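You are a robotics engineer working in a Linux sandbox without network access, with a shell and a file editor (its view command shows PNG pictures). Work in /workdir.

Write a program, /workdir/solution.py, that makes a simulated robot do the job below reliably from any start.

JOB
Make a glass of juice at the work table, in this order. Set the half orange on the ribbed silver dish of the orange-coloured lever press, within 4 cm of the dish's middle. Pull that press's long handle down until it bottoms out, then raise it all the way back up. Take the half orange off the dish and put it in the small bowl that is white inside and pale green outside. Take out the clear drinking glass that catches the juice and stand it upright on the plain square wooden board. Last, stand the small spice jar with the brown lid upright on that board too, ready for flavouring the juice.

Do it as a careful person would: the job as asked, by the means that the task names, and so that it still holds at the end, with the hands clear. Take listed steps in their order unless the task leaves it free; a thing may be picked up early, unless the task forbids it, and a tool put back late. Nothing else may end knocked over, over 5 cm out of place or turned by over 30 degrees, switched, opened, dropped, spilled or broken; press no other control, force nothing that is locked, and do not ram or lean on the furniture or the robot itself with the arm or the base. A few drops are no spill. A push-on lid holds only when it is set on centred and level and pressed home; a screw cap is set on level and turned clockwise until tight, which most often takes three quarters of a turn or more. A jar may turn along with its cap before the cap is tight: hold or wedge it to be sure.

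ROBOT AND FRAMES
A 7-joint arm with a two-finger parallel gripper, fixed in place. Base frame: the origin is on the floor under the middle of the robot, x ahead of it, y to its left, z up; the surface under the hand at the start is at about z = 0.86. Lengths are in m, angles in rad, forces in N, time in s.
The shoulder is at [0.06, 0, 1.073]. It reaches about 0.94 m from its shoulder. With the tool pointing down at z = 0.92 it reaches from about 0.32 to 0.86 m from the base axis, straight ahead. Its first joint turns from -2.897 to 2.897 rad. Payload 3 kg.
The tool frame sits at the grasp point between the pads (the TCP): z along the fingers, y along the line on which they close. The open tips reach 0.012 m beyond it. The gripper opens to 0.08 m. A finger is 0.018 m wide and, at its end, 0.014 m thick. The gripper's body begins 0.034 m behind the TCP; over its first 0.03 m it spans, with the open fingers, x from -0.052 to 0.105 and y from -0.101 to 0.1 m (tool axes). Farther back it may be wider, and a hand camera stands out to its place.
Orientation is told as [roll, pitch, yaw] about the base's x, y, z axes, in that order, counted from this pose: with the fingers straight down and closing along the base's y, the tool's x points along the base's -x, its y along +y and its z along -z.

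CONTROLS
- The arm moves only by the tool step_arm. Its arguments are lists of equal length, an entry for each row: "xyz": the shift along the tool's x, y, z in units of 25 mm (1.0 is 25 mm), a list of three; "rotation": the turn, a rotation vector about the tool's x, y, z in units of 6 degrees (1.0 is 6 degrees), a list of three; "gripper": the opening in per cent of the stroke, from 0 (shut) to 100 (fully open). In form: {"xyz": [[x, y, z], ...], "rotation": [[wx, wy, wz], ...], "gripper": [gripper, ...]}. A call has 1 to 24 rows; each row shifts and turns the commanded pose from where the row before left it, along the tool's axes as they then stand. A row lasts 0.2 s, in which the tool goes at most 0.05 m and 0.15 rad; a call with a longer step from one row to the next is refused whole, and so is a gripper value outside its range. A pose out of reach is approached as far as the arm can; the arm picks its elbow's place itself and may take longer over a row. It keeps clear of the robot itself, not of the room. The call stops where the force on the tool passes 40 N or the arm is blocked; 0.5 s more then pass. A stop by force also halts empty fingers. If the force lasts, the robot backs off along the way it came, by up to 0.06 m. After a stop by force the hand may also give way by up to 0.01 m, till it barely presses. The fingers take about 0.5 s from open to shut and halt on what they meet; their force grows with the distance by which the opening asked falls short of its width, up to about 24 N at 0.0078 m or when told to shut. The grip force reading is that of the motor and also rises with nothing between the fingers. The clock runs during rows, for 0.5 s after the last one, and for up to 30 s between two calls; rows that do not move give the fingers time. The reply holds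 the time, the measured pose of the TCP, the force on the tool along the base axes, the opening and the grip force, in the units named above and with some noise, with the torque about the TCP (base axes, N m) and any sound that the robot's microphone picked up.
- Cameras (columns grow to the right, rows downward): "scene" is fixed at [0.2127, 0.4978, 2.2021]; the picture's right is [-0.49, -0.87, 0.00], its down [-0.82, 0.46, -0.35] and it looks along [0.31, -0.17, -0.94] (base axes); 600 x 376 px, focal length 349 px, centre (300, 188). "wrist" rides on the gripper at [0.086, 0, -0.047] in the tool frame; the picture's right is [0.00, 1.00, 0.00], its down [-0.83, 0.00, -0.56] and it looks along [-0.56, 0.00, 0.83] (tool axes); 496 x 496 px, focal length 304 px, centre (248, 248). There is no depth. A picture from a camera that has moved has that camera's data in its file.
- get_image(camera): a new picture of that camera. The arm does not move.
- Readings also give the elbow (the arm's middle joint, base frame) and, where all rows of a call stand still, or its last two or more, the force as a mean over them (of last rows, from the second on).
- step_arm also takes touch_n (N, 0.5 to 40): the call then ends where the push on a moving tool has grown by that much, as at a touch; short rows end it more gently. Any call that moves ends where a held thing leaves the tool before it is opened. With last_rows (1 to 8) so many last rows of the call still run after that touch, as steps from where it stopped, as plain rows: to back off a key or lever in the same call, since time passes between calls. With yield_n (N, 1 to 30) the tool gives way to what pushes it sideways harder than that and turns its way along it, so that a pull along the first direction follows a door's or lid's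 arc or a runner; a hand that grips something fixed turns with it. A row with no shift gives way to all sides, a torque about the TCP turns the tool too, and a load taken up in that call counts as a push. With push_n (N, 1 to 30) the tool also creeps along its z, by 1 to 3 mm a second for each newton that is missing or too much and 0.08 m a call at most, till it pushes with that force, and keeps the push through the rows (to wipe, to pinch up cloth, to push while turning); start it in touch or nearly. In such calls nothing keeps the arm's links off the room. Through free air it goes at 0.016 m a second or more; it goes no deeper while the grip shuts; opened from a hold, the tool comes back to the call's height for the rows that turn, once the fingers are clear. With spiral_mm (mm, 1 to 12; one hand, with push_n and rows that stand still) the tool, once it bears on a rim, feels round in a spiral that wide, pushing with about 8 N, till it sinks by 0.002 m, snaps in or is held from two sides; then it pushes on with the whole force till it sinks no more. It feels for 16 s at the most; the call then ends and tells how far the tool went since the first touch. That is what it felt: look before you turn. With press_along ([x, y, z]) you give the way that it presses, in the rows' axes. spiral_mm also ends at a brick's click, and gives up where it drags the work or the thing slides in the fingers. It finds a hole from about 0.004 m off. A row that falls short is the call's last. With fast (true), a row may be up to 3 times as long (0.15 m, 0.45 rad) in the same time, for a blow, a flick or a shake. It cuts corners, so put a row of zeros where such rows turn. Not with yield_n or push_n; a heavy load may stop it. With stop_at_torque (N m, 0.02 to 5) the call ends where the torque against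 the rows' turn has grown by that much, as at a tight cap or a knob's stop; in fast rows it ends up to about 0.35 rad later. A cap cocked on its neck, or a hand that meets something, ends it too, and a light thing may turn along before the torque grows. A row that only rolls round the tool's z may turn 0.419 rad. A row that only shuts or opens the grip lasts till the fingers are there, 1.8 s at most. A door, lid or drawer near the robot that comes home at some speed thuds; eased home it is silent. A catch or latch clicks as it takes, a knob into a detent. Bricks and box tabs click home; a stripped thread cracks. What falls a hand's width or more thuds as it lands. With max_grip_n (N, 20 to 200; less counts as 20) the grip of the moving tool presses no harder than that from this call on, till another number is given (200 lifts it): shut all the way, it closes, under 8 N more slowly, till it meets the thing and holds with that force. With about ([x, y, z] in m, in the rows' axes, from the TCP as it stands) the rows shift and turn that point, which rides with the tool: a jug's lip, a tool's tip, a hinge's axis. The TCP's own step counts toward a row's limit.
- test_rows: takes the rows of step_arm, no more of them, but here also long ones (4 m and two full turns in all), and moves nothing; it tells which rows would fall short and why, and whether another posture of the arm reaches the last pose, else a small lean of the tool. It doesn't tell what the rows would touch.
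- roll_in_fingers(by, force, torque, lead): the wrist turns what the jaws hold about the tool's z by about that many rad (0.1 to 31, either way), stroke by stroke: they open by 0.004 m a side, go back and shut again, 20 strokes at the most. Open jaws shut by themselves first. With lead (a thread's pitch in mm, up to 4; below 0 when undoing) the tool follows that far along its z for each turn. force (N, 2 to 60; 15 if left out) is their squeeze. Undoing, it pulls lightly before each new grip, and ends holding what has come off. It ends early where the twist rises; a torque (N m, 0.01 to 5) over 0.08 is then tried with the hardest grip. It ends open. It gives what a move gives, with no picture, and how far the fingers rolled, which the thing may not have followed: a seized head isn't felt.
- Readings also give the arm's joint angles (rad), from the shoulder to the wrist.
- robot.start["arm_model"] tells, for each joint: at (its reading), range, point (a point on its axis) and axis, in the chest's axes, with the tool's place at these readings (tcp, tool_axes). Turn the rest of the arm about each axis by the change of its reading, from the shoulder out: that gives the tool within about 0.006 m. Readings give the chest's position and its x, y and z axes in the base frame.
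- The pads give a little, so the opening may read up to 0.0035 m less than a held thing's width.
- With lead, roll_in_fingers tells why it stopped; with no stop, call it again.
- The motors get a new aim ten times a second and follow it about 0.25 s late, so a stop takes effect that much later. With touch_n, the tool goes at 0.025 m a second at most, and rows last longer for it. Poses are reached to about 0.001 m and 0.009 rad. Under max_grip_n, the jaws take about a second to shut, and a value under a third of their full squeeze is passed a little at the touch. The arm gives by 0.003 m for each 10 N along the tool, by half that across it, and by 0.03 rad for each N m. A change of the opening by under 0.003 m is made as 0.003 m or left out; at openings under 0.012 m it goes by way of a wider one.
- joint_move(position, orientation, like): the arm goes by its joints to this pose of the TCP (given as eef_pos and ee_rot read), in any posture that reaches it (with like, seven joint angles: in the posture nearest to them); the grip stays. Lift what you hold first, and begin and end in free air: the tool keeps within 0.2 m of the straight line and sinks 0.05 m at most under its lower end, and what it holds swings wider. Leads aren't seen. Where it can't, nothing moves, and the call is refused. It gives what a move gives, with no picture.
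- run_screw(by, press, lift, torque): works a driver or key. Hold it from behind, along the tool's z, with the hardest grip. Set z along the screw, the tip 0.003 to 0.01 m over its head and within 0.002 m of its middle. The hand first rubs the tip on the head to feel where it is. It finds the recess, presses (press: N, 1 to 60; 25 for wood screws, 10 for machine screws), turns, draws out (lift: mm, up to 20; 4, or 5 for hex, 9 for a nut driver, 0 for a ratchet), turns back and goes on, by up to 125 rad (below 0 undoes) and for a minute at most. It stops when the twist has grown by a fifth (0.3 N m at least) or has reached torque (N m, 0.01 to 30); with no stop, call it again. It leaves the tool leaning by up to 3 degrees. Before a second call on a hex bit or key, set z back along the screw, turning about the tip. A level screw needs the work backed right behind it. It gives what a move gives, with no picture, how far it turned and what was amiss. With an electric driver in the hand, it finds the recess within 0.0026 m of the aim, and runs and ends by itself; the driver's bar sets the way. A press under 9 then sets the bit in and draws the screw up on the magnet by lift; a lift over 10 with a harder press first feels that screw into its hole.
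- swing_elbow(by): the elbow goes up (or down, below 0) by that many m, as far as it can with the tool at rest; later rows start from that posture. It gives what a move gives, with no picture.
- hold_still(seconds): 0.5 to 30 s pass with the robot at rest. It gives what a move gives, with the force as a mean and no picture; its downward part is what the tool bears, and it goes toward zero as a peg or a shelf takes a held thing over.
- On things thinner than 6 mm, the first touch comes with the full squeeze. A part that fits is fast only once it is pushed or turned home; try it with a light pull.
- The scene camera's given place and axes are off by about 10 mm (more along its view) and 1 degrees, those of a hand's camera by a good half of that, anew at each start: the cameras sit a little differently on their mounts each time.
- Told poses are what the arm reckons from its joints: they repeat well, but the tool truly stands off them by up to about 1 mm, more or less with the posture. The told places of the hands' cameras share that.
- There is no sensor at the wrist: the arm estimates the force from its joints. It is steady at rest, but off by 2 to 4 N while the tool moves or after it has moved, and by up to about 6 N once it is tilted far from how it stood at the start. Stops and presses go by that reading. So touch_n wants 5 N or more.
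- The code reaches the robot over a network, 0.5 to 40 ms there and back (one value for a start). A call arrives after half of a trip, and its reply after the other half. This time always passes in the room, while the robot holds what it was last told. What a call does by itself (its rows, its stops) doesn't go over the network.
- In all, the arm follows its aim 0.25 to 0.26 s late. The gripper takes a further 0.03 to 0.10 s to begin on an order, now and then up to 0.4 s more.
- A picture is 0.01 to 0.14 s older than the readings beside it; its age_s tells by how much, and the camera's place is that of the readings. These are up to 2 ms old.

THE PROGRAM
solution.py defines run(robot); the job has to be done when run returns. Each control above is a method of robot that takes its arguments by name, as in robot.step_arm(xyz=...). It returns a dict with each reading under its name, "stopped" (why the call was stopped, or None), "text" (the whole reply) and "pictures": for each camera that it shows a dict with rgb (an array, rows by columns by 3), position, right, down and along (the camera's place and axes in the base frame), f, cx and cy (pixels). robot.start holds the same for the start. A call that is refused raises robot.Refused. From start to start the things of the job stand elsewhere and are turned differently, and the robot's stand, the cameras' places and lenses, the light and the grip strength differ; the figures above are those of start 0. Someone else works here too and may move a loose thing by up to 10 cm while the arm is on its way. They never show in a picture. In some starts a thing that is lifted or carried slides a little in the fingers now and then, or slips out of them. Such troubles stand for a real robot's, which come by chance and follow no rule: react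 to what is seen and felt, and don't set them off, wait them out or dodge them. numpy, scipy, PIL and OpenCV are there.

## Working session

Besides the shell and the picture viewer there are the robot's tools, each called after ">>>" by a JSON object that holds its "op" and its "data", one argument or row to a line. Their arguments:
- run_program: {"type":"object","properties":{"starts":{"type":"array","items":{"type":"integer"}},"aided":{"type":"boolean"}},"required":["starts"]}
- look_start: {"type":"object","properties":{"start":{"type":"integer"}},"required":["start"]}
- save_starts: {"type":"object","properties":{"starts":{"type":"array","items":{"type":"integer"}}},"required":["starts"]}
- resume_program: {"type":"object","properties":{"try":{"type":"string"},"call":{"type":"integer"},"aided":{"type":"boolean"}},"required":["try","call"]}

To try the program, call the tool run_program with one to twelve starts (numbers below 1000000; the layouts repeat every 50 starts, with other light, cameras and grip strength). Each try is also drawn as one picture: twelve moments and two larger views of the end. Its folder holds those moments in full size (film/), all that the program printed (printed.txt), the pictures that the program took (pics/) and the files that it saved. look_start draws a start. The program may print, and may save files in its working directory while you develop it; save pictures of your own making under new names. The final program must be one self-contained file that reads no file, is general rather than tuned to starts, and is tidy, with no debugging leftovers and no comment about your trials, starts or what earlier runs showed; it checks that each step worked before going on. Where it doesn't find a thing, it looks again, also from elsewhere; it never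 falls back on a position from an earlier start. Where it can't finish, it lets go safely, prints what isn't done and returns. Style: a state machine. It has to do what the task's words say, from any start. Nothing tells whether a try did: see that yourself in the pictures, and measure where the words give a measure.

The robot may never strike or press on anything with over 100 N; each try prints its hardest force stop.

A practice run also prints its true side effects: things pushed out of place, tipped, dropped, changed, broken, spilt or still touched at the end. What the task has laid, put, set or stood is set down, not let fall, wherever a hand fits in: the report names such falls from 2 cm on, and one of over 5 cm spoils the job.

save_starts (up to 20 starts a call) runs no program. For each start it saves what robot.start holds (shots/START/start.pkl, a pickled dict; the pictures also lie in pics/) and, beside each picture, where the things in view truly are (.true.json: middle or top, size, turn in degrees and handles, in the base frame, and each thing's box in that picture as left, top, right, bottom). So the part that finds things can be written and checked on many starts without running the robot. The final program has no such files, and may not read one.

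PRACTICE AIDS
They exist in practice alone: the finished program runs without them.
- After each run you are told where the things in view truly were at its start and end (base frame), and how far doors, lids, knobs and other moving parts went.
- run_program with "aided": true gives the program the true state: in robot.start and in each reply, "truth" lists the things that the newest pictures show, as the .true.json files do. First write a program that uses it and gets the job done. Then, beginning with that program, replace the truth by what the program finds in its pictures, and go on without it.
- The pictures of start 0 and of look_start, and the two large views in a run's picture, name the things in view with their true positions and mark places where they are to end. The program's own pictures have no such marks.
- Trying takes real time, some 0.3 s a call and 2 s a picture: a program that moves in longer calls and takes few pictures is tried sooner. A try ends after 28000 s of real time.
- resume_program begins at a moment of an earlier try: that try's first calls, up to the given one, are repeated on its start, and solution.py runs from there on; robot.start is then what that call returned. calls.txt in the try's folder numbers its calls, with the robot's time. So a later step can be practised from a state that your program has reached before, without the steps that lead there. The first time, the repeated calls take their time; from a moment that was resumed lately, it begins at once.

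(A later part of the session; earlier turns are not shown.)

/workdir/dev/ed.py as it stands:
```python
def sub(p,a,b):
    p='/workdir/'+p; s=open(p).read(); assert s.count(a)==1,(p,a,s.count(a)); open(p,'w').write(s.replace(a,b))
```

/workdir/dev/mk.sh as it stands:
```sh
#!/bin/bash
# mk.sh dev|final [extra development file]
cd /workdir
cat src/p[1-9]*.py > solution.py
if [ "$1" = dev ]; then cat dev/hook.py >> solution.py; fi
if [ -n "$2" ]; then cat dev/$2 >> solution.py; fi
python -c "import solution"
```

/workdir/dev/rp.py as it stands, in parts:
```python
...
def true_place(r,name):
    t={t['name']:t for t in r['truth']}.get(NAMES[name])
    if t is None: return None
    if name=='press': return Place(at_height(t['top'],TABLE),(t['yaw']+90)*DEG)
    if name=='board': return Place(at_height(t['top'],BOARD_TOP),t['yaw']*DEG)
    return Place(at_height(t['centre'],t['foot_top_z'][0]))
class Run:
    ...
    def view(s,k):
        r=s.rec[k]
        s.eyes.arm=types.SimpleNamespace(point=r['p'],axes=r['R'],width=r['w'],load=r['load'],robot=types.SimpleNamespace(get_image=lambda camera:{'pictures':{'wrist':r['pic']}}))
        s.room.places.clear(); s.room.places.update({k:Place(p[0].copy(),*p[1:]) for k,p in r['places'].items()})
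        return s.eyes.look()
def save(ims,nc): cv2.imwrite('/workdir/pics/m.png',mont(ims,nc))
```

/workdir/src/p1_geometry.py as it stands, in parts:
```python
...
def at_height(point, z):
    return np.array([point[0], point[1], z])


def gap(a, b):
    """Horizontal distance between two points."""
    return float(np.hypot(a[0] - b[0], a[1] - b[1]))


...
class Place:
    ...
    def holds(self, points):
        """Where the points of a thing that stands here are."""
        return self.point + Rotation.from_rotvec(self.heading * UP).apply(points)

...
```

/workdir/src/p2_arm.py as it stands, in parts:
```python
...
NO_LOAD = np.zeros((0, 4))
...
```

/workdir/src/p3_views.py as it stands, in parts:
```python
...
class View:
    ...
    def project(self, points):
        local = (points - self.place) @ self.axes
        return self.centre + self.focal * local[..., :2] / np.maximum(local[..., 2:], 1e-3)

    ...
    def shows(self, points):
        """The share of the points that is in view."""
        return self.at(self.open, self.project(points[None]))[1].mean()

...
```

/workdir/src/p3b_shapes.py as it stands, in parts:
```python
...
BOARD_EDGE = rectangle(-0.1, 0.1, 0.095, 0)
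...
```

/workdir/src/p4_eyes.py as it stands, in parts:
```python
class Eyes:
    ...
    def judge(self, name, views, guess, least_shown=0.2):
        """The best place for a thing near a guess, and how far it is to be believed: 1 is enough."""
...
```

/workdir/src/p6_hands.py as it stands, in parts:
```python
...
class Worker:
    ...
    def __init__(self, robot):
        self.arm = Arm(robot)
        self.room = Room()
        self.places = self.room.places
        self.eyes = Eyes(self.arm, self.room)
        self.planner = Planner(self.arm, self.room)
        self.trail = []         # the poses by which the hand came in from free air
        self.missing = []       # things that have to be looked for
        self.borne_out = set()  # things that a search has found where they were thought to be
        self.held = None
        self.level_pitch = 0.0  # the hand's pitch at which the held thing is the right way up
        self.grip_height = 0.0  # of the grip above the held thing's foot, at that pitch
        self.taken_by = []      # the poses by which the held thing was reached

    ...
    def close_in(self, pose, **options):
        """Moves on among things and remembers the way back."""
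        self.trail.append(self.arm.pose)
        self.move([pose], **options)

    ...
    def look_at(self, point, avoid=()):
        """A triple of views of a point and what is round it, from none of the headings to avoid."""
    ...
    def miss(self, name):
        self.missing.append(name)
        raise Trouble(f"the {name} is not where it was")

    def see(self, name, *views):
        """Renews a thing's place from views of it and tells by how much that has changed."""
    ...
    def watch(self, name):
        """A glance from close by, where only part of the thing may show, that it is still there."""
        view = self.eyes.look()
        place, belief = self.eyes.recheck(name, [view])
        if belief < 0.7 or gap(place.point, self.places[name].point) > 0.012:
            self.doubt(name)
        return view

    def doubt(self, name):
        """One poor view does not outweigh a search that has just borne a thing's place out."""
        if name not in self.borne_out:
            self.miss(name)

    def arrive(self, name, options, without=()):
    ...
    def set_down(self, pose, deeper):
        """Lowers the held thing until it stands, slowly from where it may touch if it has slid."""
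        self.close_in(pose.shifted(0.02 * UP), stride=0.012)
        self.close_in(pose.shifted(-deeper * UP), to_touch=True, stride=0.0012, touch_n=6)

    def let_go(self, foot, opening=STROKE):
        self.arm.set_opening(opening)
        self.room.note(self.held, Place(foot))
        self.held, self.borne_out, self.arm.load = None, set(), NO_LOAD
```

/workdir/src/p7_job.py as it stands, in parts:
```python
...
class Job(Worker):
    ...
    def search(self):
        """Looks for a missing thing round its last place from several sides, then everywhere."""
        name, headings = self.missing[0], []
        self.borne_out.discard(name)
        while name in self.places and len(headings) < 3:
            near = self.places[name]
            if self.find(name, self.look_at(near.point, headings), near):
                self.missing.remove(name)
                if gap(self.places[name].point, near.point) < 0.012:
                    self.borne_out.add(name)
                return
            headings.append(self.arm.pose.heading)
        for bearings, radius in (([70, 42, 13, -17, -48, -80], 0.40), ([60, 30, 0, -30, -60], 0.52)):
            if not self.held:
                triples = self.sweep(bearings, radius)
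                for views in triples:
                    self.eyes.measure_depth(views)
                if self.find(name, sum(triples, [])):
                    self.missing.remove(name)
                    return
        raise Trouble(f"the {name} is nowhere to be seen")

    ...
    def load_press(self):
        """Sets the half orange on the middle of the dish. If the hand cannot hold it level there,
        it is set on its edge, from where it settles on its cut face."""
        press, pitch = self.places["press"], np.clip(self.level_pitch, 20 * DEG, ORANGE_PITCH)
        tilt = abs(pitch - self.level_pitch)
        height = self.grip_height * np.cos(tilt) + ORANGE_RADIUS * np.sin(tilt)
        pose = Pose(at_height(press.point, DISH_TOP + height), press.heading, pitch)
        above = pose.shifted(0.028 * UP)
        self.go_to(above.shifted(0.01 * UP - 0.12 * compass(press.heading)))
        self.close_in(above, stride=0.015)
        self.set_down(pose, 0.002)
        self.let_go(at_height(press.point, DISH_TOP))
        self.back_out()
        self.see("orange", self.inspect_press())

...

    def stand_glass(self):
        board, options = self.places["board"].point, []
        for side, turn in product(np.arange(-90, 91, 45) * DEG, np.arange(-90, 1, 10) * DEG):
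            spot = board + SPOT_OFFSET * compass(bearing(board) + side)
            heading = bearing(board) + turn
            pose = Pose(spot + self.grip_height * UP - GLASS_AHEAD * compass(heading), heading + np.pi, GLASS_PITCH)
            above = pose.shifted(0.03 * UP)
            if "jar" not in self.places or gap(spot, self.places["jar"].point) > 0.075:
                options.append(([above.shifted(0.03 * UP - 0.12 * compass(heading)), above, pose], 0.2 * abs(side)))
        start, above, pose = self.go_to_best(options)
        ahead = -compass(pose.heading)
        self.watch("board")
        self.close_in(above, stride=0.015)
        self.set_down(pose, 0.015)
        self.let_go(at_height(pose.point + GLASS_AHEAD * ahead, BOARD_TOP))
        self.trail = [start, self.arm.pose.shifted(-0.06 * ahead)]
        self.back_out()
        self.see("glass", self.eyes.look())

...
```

```bash
cd /workdir; cat src/p3b_shapes.py src/p4_eyes.py
```

```text
# ---------------------------------------------------------------------------------------------
# How the things look, and how well pictures bear that out
# ---------------------------------------------------------------------------------------------
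QUARTER_TURN = np.array([[0, -1], [1, 0]])
NO_SHIFT = np.zeros((1, 3))


def circle(radius, z):
    return radius * compass(np.arange(0, 360, 7.5) * DEG) + z * UP


def turned_body(*profile):
    return np.concatenate([circle(radius, z) for radius, z in profile])


def toppled(points):
    """Points of the standing jar, as they are on the fallen one."""
    return np.c_[LID_MIDDLE - points[:, 2], points[:, 1], JAR_RADIUS + points[:, 0]]


def rectangle(back, front, half_width, z):
    return np.array(list(product((back, front), (-half_width, half_width), (z,))))


@dataclass
class Looks:
    """A thing's looks, as points counted from its foot. Each row of colour weighs lightness,
    warmth and redness (less the table's) and adds an offset; all sums are to be above zero."""
    rim: np.ndarray     # its level outline as seen from above
    parts: list         # convex parts whose outlines show from any side
    colour: list
    support: float      # the least edge support that is believed
    swing: float = 0.0  # how far its heading is in doubt


DOME = turned_body(*ORANGE_RADIUS * compass(np.arange(0, 90, 10) * DEG)[:, :2])
BOWL_RIM = circle(0.0572, 0.06)
BOWL_BODY = np.r_[turned_body((0.023, 0), (0.036, 0.011), (0.047, 0.022), (0.052, 0.032)), BOWL_RIM]
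LID_TOP = circle(0.018, JAR_HEIGHT)
JAR_BODY = np.r_[turned_body((JAR_RADIUS, 0.003), (0.0213, 0.055)), LID_TOP]
GLASS_RIM = circle(GLASS_RADIUS, 0.093)
GLASS_BODY = np.r_[circle(0.027, 0), GLASS_RIM]
DISH_RIM = circle(DISH_RADIUS, DISH_TOP - TABLE)
PLINTH = rectangle(-0.22, 0.11, 0.05, PLINTH_TOP - TABLE)
PLINTH_LABEL = rectangle(-0.180, -0.164, 0.04, PLINTH_TOP - TABLE)
CUP_RIM = Rotation.from_euler("y", -80.5 * DEG).apply(circle(0.045, 0)) + [-0.0255, 0, 0.081]  # from the hinge
BOARD_EDGE = rectangle(-0.1, 0.1, 0.095, 0)
FACE_UP = DOME * [1, 1, -1] + ORANGE_RADIUS * UP
LYING_LID = toppled(turned_body((0.0185, 0.075), (0.018, JAR_HEIGHT)))
LYING_BODY = toppled(turned_body((0.0223, 0), (0.0223, 0.05), (0.014, 0.068)))
LYING_SPICE = toppled(np.array(list(product([0.015], (-0.01, 0, 0.01), np.linspace(0.005, 0.06, 8)))))
SPICE_COLOUR = [(0, 0, -16, -0.6), (2, 0, 0, 2)]
ORANGE_COLOUR = [(3, 0, 12, -0.7), (0, 0, 12, -0.4)]
FLESH_COLOUR = [(0, 0, 16, -0.5), (0, 0, -12, 2.4), (3, 0, 0, 1)]
LID_COLOUR = [(-3, -3, 0, -1), (-0.7, -6, 14, -0.4)]
LOOKS = {
    "orange": Looks(circle(ORANGE_RADIUS, 0.012), [DOME], ORANGE_COLOUR, 0.42),
    "bowl": Looks(BOWL_RIM, [BOWL_RIM, BOWL_BODY], [(0, -8, 0, -1.6), (3, 0, 0, 1.5)], 0.38),
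    "jar": Looks(LID_TOP, [LID_TOP, JAR_BODY], LID_COLOUR, 0.32),
    "glass": Looks(GLASS_RIM, [GLASS_RIM, GLASS_BODY], [(0, 0, 0, 1)], 0.39),
    "press": Looks(DISH_RIM, [DISH_RIM, PLINTH, PLINTH_LABEL], [(0, -8, 0, -2.2)], 0.3, 3 * DEG),
    "board": Looks(BOARD_EDGE, [BOARD_EDGE], [(0, 8, 0, 2.4), (-3, 0, -12, 1.5)], 0.28, 3 * DEG),
    "fallen orange": Looks(FACE_UP[:48], [FACE_UP[:48], FACE_UP], FLESH_COLOUR, 0.36),
    "fallen jar": Looks(circle(0.011, 0.035), [LYING_LID, LYING_BODY], LID_COLOUR, 0.28, 10 * DEG),
}


def likeness(colour, tones):
    """How well, from 0 to 1, tones fit a colour."""
    weights = np.array(colour, np.float32)
    return np.clip(0.5 + (tones @ weights[:, :3].T + weights[:, 3]).min(-1), 0, 1)


def within(rim):
    return np.concatenate([rim * [share, share, 1] for share in (0.3, 0.55, 0.8)])


def low_and_raised(views):
    """The measured points near the table's level, and those of them as high as a board."""
    points = np.concatenate([view.points for view in views])
    rise = points[:, 2] - TABLE
    return points[np.abs(rise) < 0.022], points[np.abs(rise - 0.014) < 0.008]


def outline(view, points, count=48):
    """Evenly spaced points on the outline of a convex part as a view shows it, and the outward
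    directions in the picture."""
    pixels = view.project(points)
    corners = cv2.convexHull(pixels.astype(np.float32), returnPoints=False)[:, 0]
    corners = np.r_[corners, corners[0]]
    sides = np.diff(pixels[corners], axis=0)
    lengths = np.r_[0, np.cumsum(np.linalg.norm(sides, axis=1))]
    at = np.interp((np.arange(count) + 0.5) / count * lengths[-1], lengths, np.arange(len(corners)))
    side, share = at.astype(int), (at % 1)[:, None]
    return (points[corners[side]] * (1 - share) + points[corners[side + 1]] * share,
            unit(sides[side] @ QUARTER_TURN))


def edge_support(views, parts, place, shifts, blur):
    """For each shift of a thing: how much more the tones change across its outlines than along
    them, up to 1. A few glimpsed points count for less than whole outlines."""
    total, count = np.zeros(len(shifts)), 0
    for view, part in product(views, parts):
        points, outward = outline(view, place.holds(part))
        pixels = view.project(points + shifts[:, None])
        reach = max(1.5, max(blur, 0.001) * view.focal / np.linalg.norm(view.place - place.point))
        steps = reach * np.array([outward, -outward, outward @ QUARTER_TURN, -outward @ QUARTER_TURN])
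        tones, seen = map(np.array, zip(*(view.at(view.tones, pixels + step) for step in steps)))
        seen = seen.mean((0, 1)) > 0.8
        across, along = np.linalg.norm((tones[::2] - tones[1::2]) * [1, 1, 1.5], axis=-1)
        total += ((across - along) / (across + along + 0.1))[:, seen].sum(1)
        count += seen.sum()
    return total / max(count, 20 * len(parts))


def fit(views, parts, place, swing):
    """The place near the given one, turned by up to swing, that the views bear out best, and its
    support."""
    for step in (0.0036, 0.0015, 0.0005):
        shifts = step * np.array(list(product(range(-5, 6), range(-5, 6), [0])))
        turn, trials = step / 0.08, []
        for heading in place.heading + np.arange(-int(swing / turn), int(swing / turn) + 1) * turn:
            turned = replace(place, heading=heading)
            supports = edge_support(views, parts, turned, shifts, step)
            trials.append((replace(turned, point=place.point + shifts[supports.argmax()]), supports.max()))
        place, support = max(trials, key=lambda trial: trial[1])
        swing = min(swing, turn)
    return place, support


def directions(image, faint):
    """The direction of an image's edges as a doubled angle, so that their sign does not count."""
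    slope = np.atleast_3d(np.gradient(image, axis=0) + 1j * np.gradient(image, axis=1))
    doubled = (slope ** 2).sum(-1) / ((np.abs(slope) ** 2).sum(-1) + faint ** 2)
    return np.dstack([doubled.real, doubled.imag]).astype(np.float32)


class TopView:
    """Views laid onto the level plane of a thing's rim: its edges and the thing's colour."""
    CELL = 0.003

    def __init__(self, looks, views, middle, span, table_tone):
        self.looks, self.foot = looks, middle[2]
        self.half = int(np.linalg.norm(looks.rim[0, :2]) / self.CELL) + 4
        counts = [int(reach / self.CELL) + self.half for reach in span]
        self.lines = [at + self.CELL * np.arange(-count, count + 1) for at, count in zip(middle, counts)]
        level = [self.foot + looks.rim[0, 2]]
        self.plane = np.stack(np.meshgrid(*self.lines, level, indexing="ij"), -1)[:, :, 0]
        edges, colour, weight = 0, 0, np.float32(0.7)
        for view in views:
            tones, seen = view.at(view.tones, view.project(self.plane))
            edges += seen[..., None] * directions(tones, 0.03)
            colour += seen * likeness(looks.colour, tones - table_tone)
            weight += seen
        self.edges, self.colour = edges / weight[..., None], colour / weight

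    def keep_raised(self, views):
        """Leaves the colour only where measured points show a low plateau, not the bare table."""
        bins = [np.append(line, np.inf) for line in self.lines]
        low, raised = (cv2.GaussianBlur(np.histogram2d(*some.T[:2], bins)[0], (0, 0), 3)
                       for some in low_and_raised(views))
        self.colour *= (raised + 0.005) / (low + 0.015)

    def match(self, heading):
        """For each place: how well the two weakest of the rim's four sides and the colour show."""
        around = np.arctan2(*np.mgrid[-self.half:self.half + 1, -self.half:self.half + 1][::-1])
        inside = np.zeros(around.shape, np.float32)
        corners = Place(np.zeros(3), heading).holds(self.looks.rim)[:, 1::-1] / self.CELL + self.half
        cv2.fillConvexPoly(inside, cv2.convexHull(np.int32(16 * corners)), 1, shift=4)
        border = directions(cv2.GaussianBlur(inside, (0, 0), 1), 0.3)
        sides = [border * (np.cos(around - heading - k * np.pi / 2) > 0.7)[..., None] for k in range(4)]
        matches = [cv2.matchTemplate(self.edges, side / np.linalg.norm(side, axis=-1).sum(), cv2.TM_CCORR)
                   for side in sides]
        colour = cv2.matchTemplate(self.colour, inside / inside.sum(), cv2.TM_CCORR)
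        return (np.sort(matches, 0)[:2].mean(0) + 0.1) * colour ** 2

    def likely_places(self, headings, count=3):
        matches = np.array([self.match(heading) for heading in headings])
        plane, places = self.plane[self.half:-self.half, self.half:-self.half], []
        for _ in range(count):
            turn, *cell = np.unravel_index(matches.argmax(), matches.shape)
            places.append(Place(at_height(plane[tuple(cell)], self.foot), headings[turn]))
            matches[:, np.linalg.norm(plane - plane[tuple(cell)], axis=-1) < 0.04] = -1
        return places


class Eyes:
    """Takes pictures with the hand camera and finds things in them."""
    TABLE_MIDDLE, TABLE_SPAN = np.array([0.5, 0.0, TABLE]), (0.55, 0.95)

    def __init__(self, arm, room):
        self.arm, self.room = arm, room
        told = arm.robot.start["pictures"]["wrist"]["position"]
        self.offset = at_height(arm.point + arm.axes @ CAMERA_IN_TOOL - told, 0)
        self.error = np.zeros(6)
        self.table_tone = None

    def look(self):
        arm = self.arm
        picture = arm.robot.get_image(camera="wrist")["pictures"]["wrist"]
        view = View(picture, arm.point, arm.axes, arm.width, self.offset)
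        view.remount(self.error)
        if len(arm.load):
            around = unit([way for way in product((-1, 0, 1), repeat=3) if any(way)])
            hull = np.concatenate([middle + 1.25 * radius * around for *middle, radius in arm.load])
            view.hide(arm.point + hull @ arm.axes.T)
        return view

    def calibrate(self, triples):
        """Learns how the camera sits on its mount and how it renders the table's colour."""
        views = [view for triple in triples for view in triple]
        self.error = mount_error(views)
        for view in views:
            view.remount(self.error)
        tones = []
        for view in map(self.measure_depth, triples):
            on_table = view.points[np.abs(view.points[:, 2] - TABLE) < 0.006]
            columns, rows = np.int32(view.project(on_table)).clip(0, len(view.tones) - 1).T
            tones.append(view.tones[rows, columns])
        self.table_tone = np.median(np.concatenate(tones), 0)

    def measure_depth(self, triple):
        triple[1].points = levelled(stereo_points(triple[1], triple[::2]))
        return triple[1]

    def colour_fit(self, colour, points, views):
        """How well, from 0 to 1, the views show a colour at these points."""
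        tones, seen = map(np.array, zip(*(view.at(view.tones, view.project(points[None])) for view in views)))
        return (likeness(colour, tones - self.table_tone) * seen).sum() / max(seen.sum(), 1)

    def further_sign(self, name, views, place):
        """From 0 to 1: that the board stands proud of the table, or spice shows in the fallen jar."""
        if name == "board":
            low, raised = ((np.linalg.norm((some - place.point)[:, :2], axis=1) < 0.09).sum()
                           for some in low_and_raised(views))
            return (raised + 10) / (low + 10)
        if place.kind(name) == "fallen jar":
            return self.colour_fit(SPICE_COLOUR, place.holds(LYING_SPICE), views)
        return 1.0

    def judge(self, name, views, guess, least_shown=0.2):
        """The best place for a thing near a guess, and how far it is to be believed: 1 is enough."""
        looks = LOOKS[guess.kind(name)]
        views = [view for view in views if view.shows(guess.holds(np.concatenate(looks.parts))) > least_shown]
        if not views:
            return guess, 0.0
        place, support = fit(views, looks.parts, guess, looks.swing)
        colour = self.colour_fit(looks.colour, place.holds(within(looks.rim)), views)
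        return place, support / looks.support * min(1.0, 0.7 + 0.6 * colour * self.further_sign(name, views, place))

    def guesses(self, name, views, middle, span):
        """Places round a given one at which the views seem to show a thing."""
        looks = LOOKS[middle.kind(name)]
        ground = {"board": lambda _: BOARD_TOP, "press": lambda _: TABLE}.get(name, self.room.ground)
        top = TopView(looks, views, at_height(middle.point, ground(middle.point)), span, self.table_tone)
        if name == "board":
            top.keep_raised(views)
            return [replace(place, heading=place.heading + turn)  # it is not quite square
                    for place in top.likely_places(np.arange(0, 180, 4) * DEG) for turn in (0, np.pi / 2)]
        points = [at_height(place.point, ground(place.point)) for place in top.likely_places([0.0])]
        points += self.room.seats() if name == "orange" else []
        if not looks.swing:
            return [Place(point, 0.0, middle.fallen) for point in points]

        def merit(place):
            return edge_support(views, looks.parts[1:2], place, NO_SHIFT, 0.005)[0] + self.further_sign(name, views, place)
        return [max((Place(point, heading, middle.fallen) for heading in np.arange(-180, 180, 3) * DEG), key=merit)
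                for point in points]

    def find(self, name, views, near=None):
        """Where a thing is, round its known place or anywhere on the table; None if it is not seen."""
        middle, span = (Place(self.TABLE_MIDDLE), self.TABLE_SPAN) if near is None else (near, (0.25, 0.25))
        guesses = [near] if near else []
        for fallen in (False, True) if f"fallen {name}" in LOOKS else (False,):
            guesses += self.guesses(name, views, replace(middle, fallen=fallen), span)
        place, belief = max((self.judge(name, views, guess, 0.6) for guess in guesses), key=lambda judged: judged[1])
        return place if belief >= 1 else None

    def recheck(self, name, views):
        """A thing's best place near its known one and the belief in that, which is none if the
        views show the thing clearly better in another place."""
        place, belief = self.judge(name, views, self.room.places[name])
        for guess in self.guesses(name, views, place, (0.12, 0.12)):
            rival, rival_belief = self.judge(name, views, guess)
            if gap(rival.point, place.point) > 0.025 and rival_belief > max(1.15, belief + 0.2):
                return place, 0.0
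        return place, belief

    def lever_angle(self, view):
        """How far the press's lever is pulled forward, by where its cup shows."""
        def support(angle):
            cup = HINGE + Rotation.from_euler("y", -angle).apply(CUP_RIM)
            return edge_support([view], [cup], self.room.places["press"], NO_SHIFT, 0.002)[0]
        return max(np.arange(0, 31, 2) * DEG, key=support)

    def sees_orange_in_bowl(self, views):
        return self.colour_fit(ORANGE_COLOUR, self.room.places["bowl"].holds(within(BOWL_RIM)), views) > 0.15
```

```bash
cd /workdir; cat src/p5_plan.py; cat dev/rp.py dev/r1.py dev/v1.py dev/r18.py dev/ed.py dev/fault_full.py; ls runs | tail -30
```

```text
# ---------------------------------------------------------------------------------------------
# What stands on the table, and ways between those things
# ---------------------------------------------------------------------------------------------
class Room:
    """The things of the job as upright cylinders, and all else as a map of distances."""
    CORNER, CELL, CELLS = np.array([-0.2, -1.1, TABLE - 0.02]), 0.008, (175, 280, 80)
    # Cylinders: ahead of the thing's middle, radius, foot and top above the thing's own foot.
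    SHAPES = {
        "orange": [(0, ORANGE_RADIUS, 0, ORANGE_RADIUS)],
        "fallen orange": [(0, ORANGE_RADIUS, 0, ORANGE_RADIUS)],
        "fallen jar": [(ahead, JAR_RADIUS, 0, 2 * JAR_RADIUS) for ahead in (0.01, 0.035, 0.06)],
        "bowl": [(0, BOWL_RADIUS, 0, BOWL_HEIGHT)],
        "jar": [(0, JAR_RADIUS, 0, JAR_HEIGHT)],
        "glass": [(0, GLASS_RADIUS, 0, GLASS_HEIGHT)],
        "dish": [(0, DISH_RADIUS, 0.135, 0.169)],
        "press": [(0.08, 0.035, 0, 0.235)],
        "lever": [(0.085, 0.045, 0.255, 0.35), (0.12, 0.022, 0.28, 0.37),
                  (0.16, 0.022, 0.35, 0.42), (0.188, 0.022, 0.39, 0.49)],
    }

    def __init__(self):
        self.places = {}
        self.points = np.zeros((0, 3))
        self.distances = None

    def cylinders(self, without=()):
        """Rows of x, y, radius, foot and top."""
        rows = []
        for name, place in self.places.items():
            for part in {"press": ("press", "dish", "lever"), "board": ()}.get(name, (name,)):
                if part not in without:
                    rows += [(*place.local(ahead, 0, 0)[:2], radius, place.point[2] + foot, place.point[2] + top)
                             for ahead, radius, foot, top in self.SHAPES[place.kind(part)]]
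        return np.array(rows).reshape(-1, 5)

    def from_things(self, points, without=()):
        """Distance of each point from the nearest thing of the job; below zero inside it."""
        cylinders, points = self.cylinders(without), points[..., None, :]
        out = np.linalg.norm(points[..., :2] - cylinders[:, :2], axis=-1) - cylinders[:, 2]
        over = np.maximum(cylinders[:, 3] - points[..., 2], points[..., 2] - cylinders[:, 4])
        outside = np.hypot(np.maximum(out, 0), np.maximum(over, 0))
        return (outside + np.minimum(np.maximum(out, over), 0)).min(-1, initial=1.0)

    def ground(self, points):
        """The height of what a thing at each point stands on."""
        heights = np.full(points.shape[:-1], TABLE)
        for name, corners, top in (("press", PLINTH, PLINTH_TOP), ("board", BOARD_EDGE, BOARD_TOP)):
            if name in self.places:
                heights = np.where(self.places[name].covers(corners, points), top, heights)
        return heights[()]

    def seats(self):
        """Where the foot of the half orange is when it lies on the dish or in the bowl."""
        return [at_height(self.places[name].point, z)
                for name, z in (("press", DISH_TOP), ("bowl", BOWL_SEAT)) if name in self.places]

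    def add_points(self, points):
        raised = (points[:, 2] > TABLE + 0.028) & (np.hypot(*(points - ARM_AXIS).T[:2]) > 0.2)
        self.points = np.concatenate([self.points, points[raised]])
        self.distances = None

    def note(self, name, place):
        """Records where a thing is; what was seen of it there no longer counts as clutter."""
        self.places[name] = place
        own = self.from_things(self.points) < 0.022
        if own.any():
            self.points, self.distances = self.points[~own], None

    def clearance(self, centres, radii, without=()):
        """Least distance of each set of spheres from everything but the table itself."""
        if self.distances is None:
            edges = [low + self.CELL * (np.arange(n + 1) - 0.5) for low, n in zip(self.CORNER, self.CELLS)]
            solid = np.histogramdd(self.points, edges)[0] >= 3
            for _ in range(2):  # what is seen from above has some thickness
                solid[..., :-1] |= solid[..., 1:].copy()
            self.distances = distance_transform_edt(~solid, self.CELL)
        cells = np.moveaxis((centres - self.CORNER) / self.CELL, -1, 0)
        clutter = map_coordinates(self.distances, cells, order=1, mode="nearest")
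        return (np.minimum(clutter, self.from_things(centres, without)) - radii).min(-1)


class Planner:
    """Picks among hand poses and ways to them by reach and by room to spare."""
    ROOMY, EASY = 0.035, 0.4
    OVERLAP = 0.006  # that the coarse shapes of hand and things may show without a touch

    def __init__(self, arm, room):
        self.arm, self.room = arm, room
        self.blocked = np.zeros((0, 3))  # where the tool has been stopped on its way

    def hand(self):
        return np.concatenate([hand_spheres(self.arm.width), self.arm.load])

    def stride(self, pose):
        """The less room the hand has, the slower it goes."""
        hand = self.hand()
        room = self.room.clearance(pose.point + hand[:, :3] @ pose.axes.T, hand[:, 3])
        return np.clip(0.5 * room, 0.009, 0.03 if len(self.arm.load) else 0.04)

    def scrapes(self, pose):
        """Whether the hand behind the fingers would meet the table, the plinth or the board."""
        body = hand_spheres(0)[4:]
        centres = pose.point + body[:, :3] @ pose.axes.T
        return np.any(centres[:, 2] - body[:, 3] < self.room.ground(centres) + 0.006)

    def trace(self, ways, joints, hand=None, without=()):
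        """Follows ways of equal length in the model. Gives the last postures and, for each pose
        on the way, the strain on the joints and the hand's clearance."""
        model, strain, clear = self.arm.model, [], []
        for poses in zip(*ways):
            points, axes = np.array([p.point for p in poses]), Pose.stacked_axes(poses)
            joints, miss = model.approach(joints, points, axes)
            tight = np.maximum(0, 1 - model.slack(joints) / self.EASY)
            strain.append(tight ** 2 + 100 * (miss > 0.002))
            free = np.linalg.norm(points[:, None] - self.blocked, axis=-1).min(1, initial=1) - 0.03
            clear.append(free if hand is None else
                         np.minimum(free, self.room.clearance(*model.spheres(joints, hand), without)))
        return joints, np.array(strain), np.array(clear)

    def crowding(self, clear):
        return np.maximum(0, 1 - clear / self.ROOMY) ** 2 * 3 + 10 * (clear < 0) + 100 * (clear < -self.OVERLAP)

    def detours(self, start, end):
        """Ways from start to end, each by one point between, with a cost for their length."""
        first, last = bearing(start.point), bearing(end.point)
        middles = [(start.point + end.point) / 2]
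        middles += [ARM_AXIS + radius * compass(heading) for radius in (0.30, 0.40, 0.52)
                    for heading in (first, (first + last) / 2, last, last + 0.3 * np.sign(last - first))]
        ways, costs = [], []
        for middle, rise, share in product(middles, (0, 0.05, 0.13), (0.5, 1.0)):
            height = max(start.point[2], end.point[2]) + rise
            turned = between(start, end, 2)[int(share)]
            via = turned.shifted(at_height(middle, height) - turned.point)
            way = [start.at(start.point[2] + rise), via, end.at(end.point[2] + rise), end]
            length = sum(np.linalg.norm(a.point - b.point) for a, b in zip([start] + way, way))
            ways.append(way)
            costs.append(length + 2 * rise)
        return ways, costs

    def choose(self, approaches, penalties, without):
        """Each approach is a list of poses: where to arrive, then how to close in. Gives the best
        one and a way to its first pose. While closing in, the named things may be neared."""
        arm = self.arm
        hand = self.hand()
        penalties = np.array(penalties) + [100 * self.scrapes(approach[-1]) for approach in approaches]

        def closing_cost(chosen, joints):
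            ways = [[approaches[i][0]] + route(approaches[i], 2) for i in chosen]
            _, strain, clear = self.trace(ways, joints, hand, without)
            return penalties[chosen] + strain.max(0) + self.crowding(clear).max(0), clear.min(0)

        everyone = np.arange(len(approaches))
        joints = self.trace([between(arm.pose, a[0], 6) for a in approaches],
                            np.tile(arm.joints, (len(approaches), 1)))[0]
        favourites = np.argsort(closing_cost(everyone, joints)[0])[:4]
        chosen, ways, lengths = [], [], []
        for i in favourites:
            more, costs = self.detours(arm.pose, approaches[i][0])
            chosen, ways, lengths = chosen + [i] * len(more), ways + more, lengths + costs
        poses = [between(arm.pose, w[0], 2) + route(w[:3], 7) + between(w[2], w[3], 3) for w in ways]
        joints, strain, clear = self.trace(poses, np.tile(arm.joints, (len(ways), 1)), hand)
        closing, closest = closing_cost(np.array(chosen), joints)
        here = self.trace([[arm.pose]], arm.joints[None], hand)[2].min()
        crowding = self.crowding(np.where(clear < here - 0.001, clear, np.maximum(clear, 0)))
        total = closing + lengths + strain.max(0) + crowding.max(0) + crowding.mean(0)
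        best = int(np.argmin(total))
        self.last = (total[best], closing[best], closest[best], clear[:, best].min(), strain[:, best].max())
        if total[best] >= 100:
            raise Trouble("there is no free way within reach")
        return approaches[chosen[best]], poses[best]
# replay helpers for runs of the dev build
import sys,pickle,glob,types
sys.path.insert(0,'/workdir/dev')
for f in sorted(glob.glob('/workdir/src/p[1-7]*.py')): exec(compile(open(f).read(),f,'exec'))
from mont import mont
NAMES={'press':'citrus press dish','orange':'orange half','bowl':'muesli bowl','jar':'spice jar','board':'fruit board','glass':'juice glass'}
def true_place(r,name):
    t={t['name']:t for t in r['truth']}.get(NAMES[name])
    if t is None: return None
    if name=='press': return Place(at_height(t['top'],TABLE),(t['yaw']+90)*DEG)
    if name=='board': return Place(at_height(t['top'],BOARD_TOP),t['yaw']*DEG)
    return Place(at_height(t['centre'],t['foot_top_z'][0]))
class Run:
    def __init__(s,d):
        s.rec=pickle.load(open(f'/workdir/runs/{d}/rec.pkl','rb'))
        s.LOG,s.NOTES,err,off,tone,s.points=pickle.load(open(f'/workdir/runs/{d}/log.pkl','rb'))
        e=s.eyes=Eyes.__new__(Eyes); e.error,e.offset,e.table_tone=err,off,tone; e.room=s.room=Room()
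    def view(s,k):
        r=s.rec[k]
        s.eyes.arm=types.SimpleNamespace(point=r['p'],axes=r['R'],width=r['w'],load=r['load'],robot=types.SimpleNamespace(get_image=lambda camera:{'pictures':{'wrist':r['pic']}}))
        s.room.places.clear(); s.room.places.update({k:Place(p[0].copy(),*p[1:]) for k,p in r['places'].items()})
        return s.eyes.look()
def save(ims,nc): cv2.imwrite('/workdir/pics/m.png',mont(ims,nc))
from rp import *
rng=np.random.default_rng(0); res={}
for d in sys.argv[2:]:
    R=Run(d.split('/')[-1])
    for k,st,who,name,b,e in R.NOTES:
        if who!=sys.argv[1]: continue
        v=R.view(k); t=true_place(R.rec[k],name); old=R.room.places[name]
        if gap(t.point,old.point)>0.012: continue
        p,b=R.eyes.recheck(name,[v]); neg=[]
        for _ in range(4):
            R.room.places[name]=Place(old.point+rng.uniform(0.035,0.1)*compass(rng.uniform(0,7)),old.heading)
            neg.append(R.eyes.recheck(name,[v])[1])
        res.setdefault((st,name),[]).append((b,gap(p.point,t.point)*1000,neg))
for k,v in res.items():
    pos=np.sort([x[0] for x in v]); neg=np.sort(sum([x[2] for x in v],[]))[::-1]
    print(k,len(v),'pos',pos[:5].round(2),'err',np.sort([x[1] for x in v])[::-1][:3].round(),'neg',neg[:6].round(2))
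from sim import *
rec,V=load(sys.argv[1])
ks=[int(a) for a in sys.argv[2].split(',')]
save([V[k].rgb[:,:,::-1] for k in ks],int(sys.argv[3]) if len(sys.argv)>3 else 3)
from rp import *
for d in sys.argv[1:]:
    d=d.split('/')[-1]; R=Run(d); out=[]
    for k,st,who,name,b,e in R.NOTES:
        if st=='take_glass' and name=='glass' and who in('see','watch'):
            v=R.view(k); t=true_place(R.rec[k],'glass'); a=unit(at_height(R.rec[k]['R'][:,2],0)); p,b=R.eyes.judge('glass',[v],R.room.places['glass'])
            if who=='see': out.append('press %.0f'%((R.room.places['press'].point-t.point)@a*1000))
            out.append('%s %.1f/%.1f'%(who,(p.point-t.point)@a*1000,(p.point-t.point)@np.cross(UP,a)*1000))
    G=[l for l in R.LOG if l[1] in('take_glass','stand_glass') and l[5]>5 and 0.03<l[4]<0.074]
    if G: print(d[4:],*out,'| depth %.1f'%((np.array(G[0][8]['juice glass'][0])-G[0][2])@a*1000),'w',G[0][4],G[-1][4],'end %.1f %.1f'%(gap(G[-1][8]['juice glass'][0],G[-1][2])*1000,(G[-1][2][2]-G[-1][8]['juice glass'][0][2])*1000))
def sub(p,a,b):
    p='/workdir/'+p; s=open(p).read(); assert s.count(a)==1,(p,a,s.count(a)); open(p,'w').write(s.replace(a,b))

# ---- whole job with things tipped over once (development only)
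FAULTS={'load_press':('orange',165,0.935),'stand_jar':('jar',140,0.945),'fill_bowl':('orange',165,0.935)}
def _fault(state):
    f=getattr(Job,state)
    def g(self):
        if state in FAULTS:
            name,pitch,z=FAULTS.pop(state); base=BASE.setdefault(name,self.taken_by[-1].point); rng=np.random.default_rng(int(abs(base[0])*1e5))
            self.go_to_best([([p,p],rng.uniform(0,0.6)) for t in TURNS for p in [Pose(at_height(base,z),bearing(base)+t,pitch*DEG)]])
            self.arm.set_opening(STROKE); self.arm.rest(1); self.trail=[self.arm.pose.backed(0.08).shifted(0.05*UP)]
            raise Trouble('injected')
        return f(self)
    g.__name__=state; setattr(Job,state,g)
BASE={}
for _s in list(FAULTS): _fault(_s)
028_start41
028_start5
028_start7
029_start10
029_start11
029_start12
029_start13
029_start15
029_start16
029_start19
029_start21
029_start22
029_start23
029_start25
029_start8
030_start26
030_start27
030_start29
030_start32
030_start33
031_start26
031_start32
032_start13
032_start22
032_start27
032_start29
032_start33
032_start35
032_start37
032_start38
```

```bash
cd /workdir/dev; cat > p1.py <<'E'
from ed import sub
sub('src/p6_hands.py','''        self.borne_out = set()  # things that a search has found where they were thought to be
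''','''        self.doubted = {}       # where things were thought to be when a poor view set off a search
''')
sub('src/p6_hands.py','''        """One poor view does not outweigh a search that has just borne a thing's place out."""
        if name not in self.borne_out:
            self.miss(name)
''','''        """A poor view sets off a search, but not again if that bears the thing's place out."""
        point = self.places[name].point
        if name not in self.doubted or gap(self.doubted[name], point) > 0.012:
            self.doubted[name] = point
            self.miss(name)
''')
sub('src/p6_hands.py','self.held, self.borne_out, self.arm.load = None, set(), NO_LOAD','self.held, self.doubted, self.arm.load = None, {}, NO_LOAD')
sub('src/p7_job.py','''        self.borne_out.discard(name)
''','')
sub('src/p7_job.py','''                if gap(self.places[name].point, near.point) < 0.012:
                    self.borne_out.add(name)
''','')
E
python p1.py; python r18.py ../runs/032_*; cat l4.py; python l4.py ../runs/029_* ../runs/030_* ../runs/032_* 2>&1 | tail -30
cat > r21.py <<'E'
from rp import *
ims=[]
for d in sys.argv[1:]:
    R=Run(d.split('/')[-1])
    for k,st,who,name,b,e in R.NOTES:
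        if who=='watch' and st=='stand_glass':
            v=R.view(k); t=true_place(R.rec[k],name); p,b0=R.eyes.judge(name,[v],R.room.places[name])
            print(d[-8:],k,b,e,'judge %.2f'%b0,'shown %.2f'%v.shows(t.holds(BOARD_EDGE)), 'known err %.0f'%(gap(t.point,R.room.places[name].point)*1000))
            im=(v.rgb[:,:,::-1]*(0.6+0.4*v.open[...,None])).astype(np.uint8).copy()
            cv2.polylines(im,[v.project(t.holds(BOARD_EDGE[[0,1,3,2]])).astype(np.int32)],True,(0,255,0),1); ims.append(im); break
save(ims,4)
E
python r21.py ../runs/032_*
```

```text
start13 press 1 see -2.1/-0.1 watch -2.2/-0.9 | depth 5.3 w 0.066 0.066 end 5.1 33.3
start22 press 1 see -1.3/-0.1 watch -1.2/-0.8 | depth 4.2 w 0.0642 0.0638 end 4.7 32.6
start27 press 1 see -0.6/0.1 watch 0.1/0.1 | depth 5.4 w 0.0662 0.0662 end 6.1 33.6
start29 press -1 see -1.3/-0.6 watch -1.7/-0.9 | depth 4.4 w 0.0661 0.0647 end 4.3 22.6
start33 press 1 see -0.3/-0.4 watch -0.6/-0.0 | depth 6.2 w 0.0659 0.0659 end 6.1 32.8
start35 press 0 see -0.9/0.9 watch -0.8/0.9 | depth 4.6 w 0.0664 0.0664 end 5.0 32.8
start37 press 3 see 0.1/-0.1 watch 0.1/-0.1 | depth 3.0 w 0.0663 0.0663 end 3.9 32.7
start38 press 2 see 0.1/0.7 watch 0.0/0.7 | depth 4.4 w 0.0663 0.0663 end 4.8 33.4
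import pickle,sys,numpy as np
sys.path.insert(0,'/workdir')
seen=set()
for d in sys.argv[1:]:
    try: L=pickle.load(open(d+'/log.pkl','rb'))[0]
    except Exception as e: continue
    st0=d.split('start')[-1]
    if not(len(L) and len(L[0])==9): continue
    seen.add(st0); last={}
    for t,st,p,f,w,g,stop,q,tr in L:
        for k in ('orange half','juice glass','spice jar','muesli bowl','fruit board'):
            if k in tr and tr[k][0]:
                c=np.array(tr[k][0])
                if k in last:
                    c0,p0,g0=last[k]
                    if np.linalg.norm(c-c0)>0.015 and g<5 and g0<5 or k in('muesli bowl','fruit board') and np.linalg.norm(c-c0)>0.015:
                        if np.linalg.norm(p0-c0)>0.05 and st not in('search','recover'): print(d.split('/')[-1],k,st,round(t),'by',round(np.linalg.norm(c-c0),3),'hand',round(np.linalg.norm(p0-c0),2),round(np.linalg.norm(p-c0),2))
                last[k]=(c,p,g)
print(len(seen))
029_start16 orange half take_orange 58 by 0.059 hand 0.45 0.08
029_start23 orange half take_orange 90 by 0.077 hand 0.22 0.08
030_start27 spice jar take_jar 75 by 0.052 hand 0.08 0.08
032_start13 orange half take_orange 75 by 0.06 hand 0.34 0.09
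032_start22 orange half take_orange 95 by 0.065 hand 0.11 0.08
20
_start13 31 0.74 9 judge 0.74 shown 0.50 known err 4
_start22 37 0.61 19 judge 0.61 shown 0.50 known err 1
_start27 27 1.02 5 judge 1.02 shown 0.50 known err 2
_start29 32 0.88 5 judge 0.88 shown 0.25 known err 0
_start33 27 0.15 34 judge 0.15 shown 0.50 known err 1
_start35 27 0.84 6 judge 0.84 shown 0.50 known err 7
_start37 27 0.0 9 judge 0.48 shown 0.50 known err 2
_start38 27 0.0 13 judge 0.40 shown 0.50 known err 1
```

View /workdir/pics/m.png

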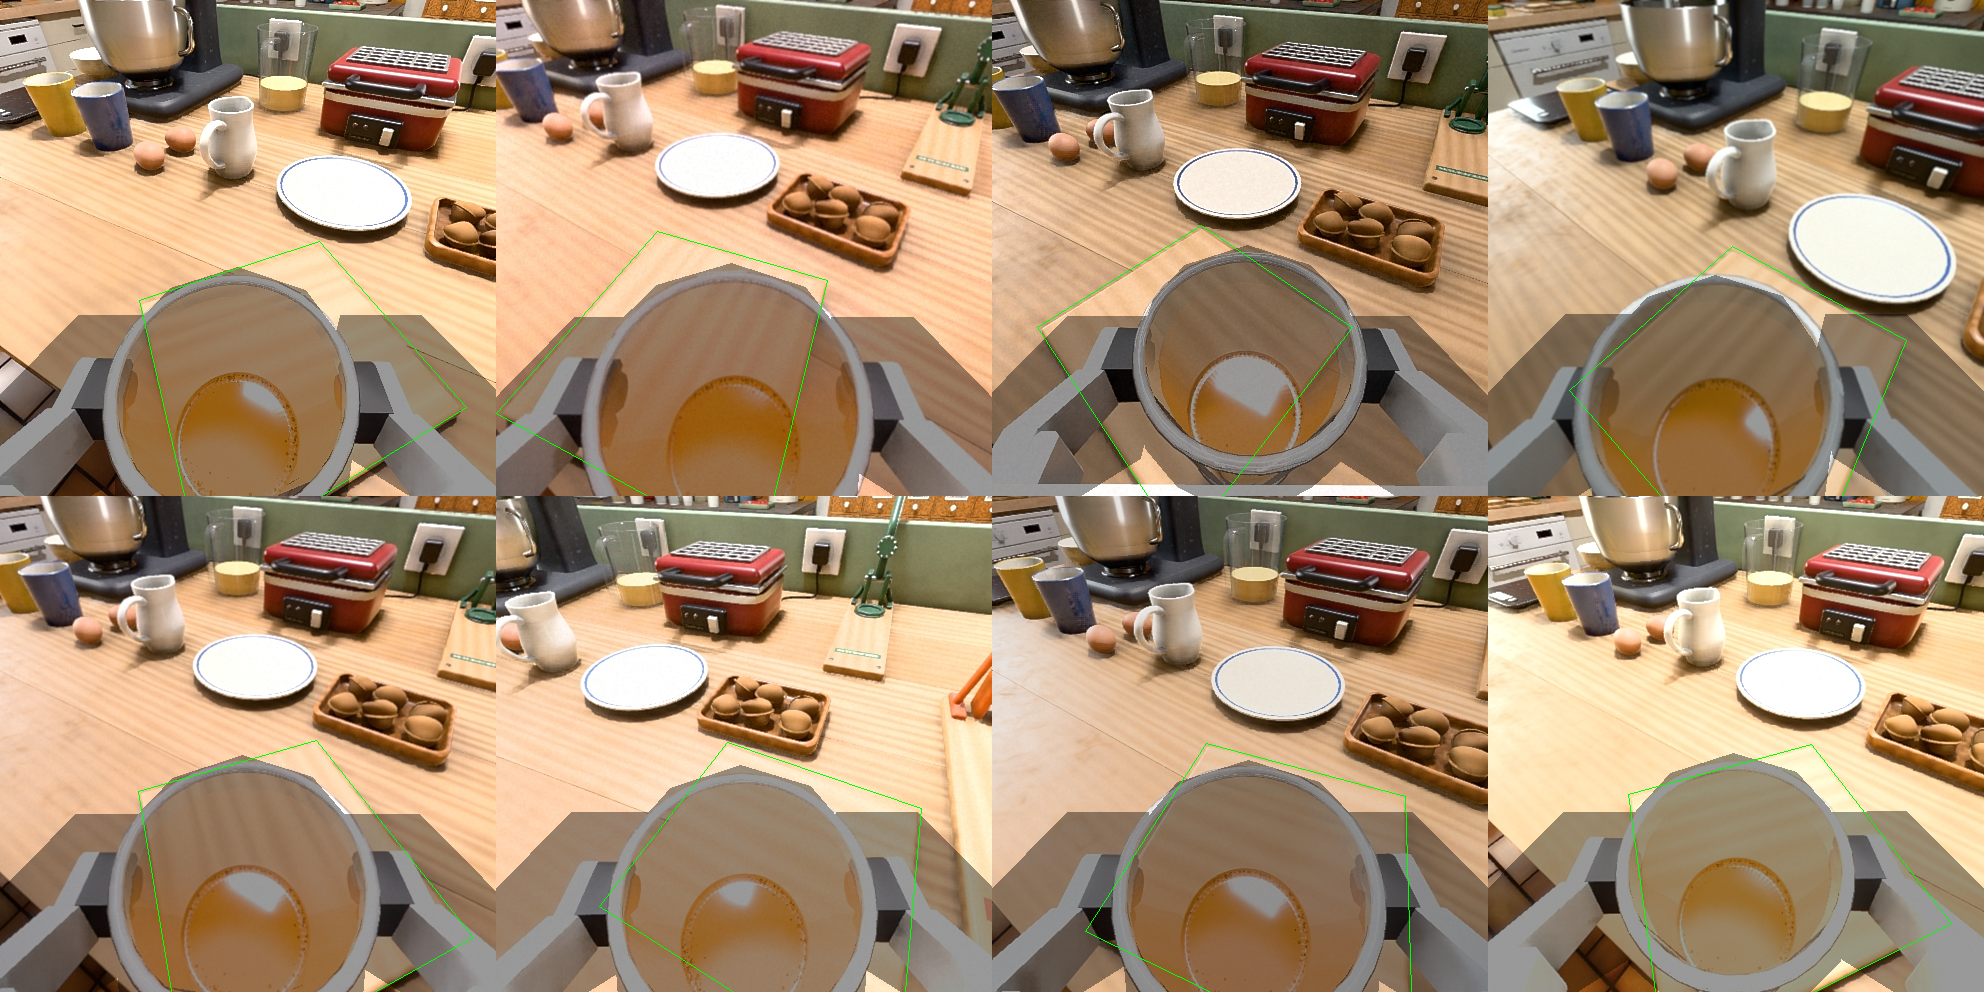

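```bash
cd /workdir/dev; cat > p1.py <<'E'
from ed import sub
sub('src/p7_job.py','''    def stand_glass(self):
        board, options''','''    def stand_glass(self):
        """Looks at the board from where the glass does not hide it, then stands the glass there."""
        self.see("board", *self.look_at(self.places["board"].point))
        board, options''')
sub('src/p7_job.py','''        self.watch("board")
        self.close_in(above, stride=0.015)
        self.set_down(pose, 0.015)
        self.let_go(at_height(pose.point + GLASS''','''        self.close_in(above, stride=0.015)
        self.set_down(pose, 0.015)
        self.let_go(at_height(pose.point + GLASS''')
E
python p1.py; cd ..; bash dev/mk.sh dev
```

```text
(no output)
```

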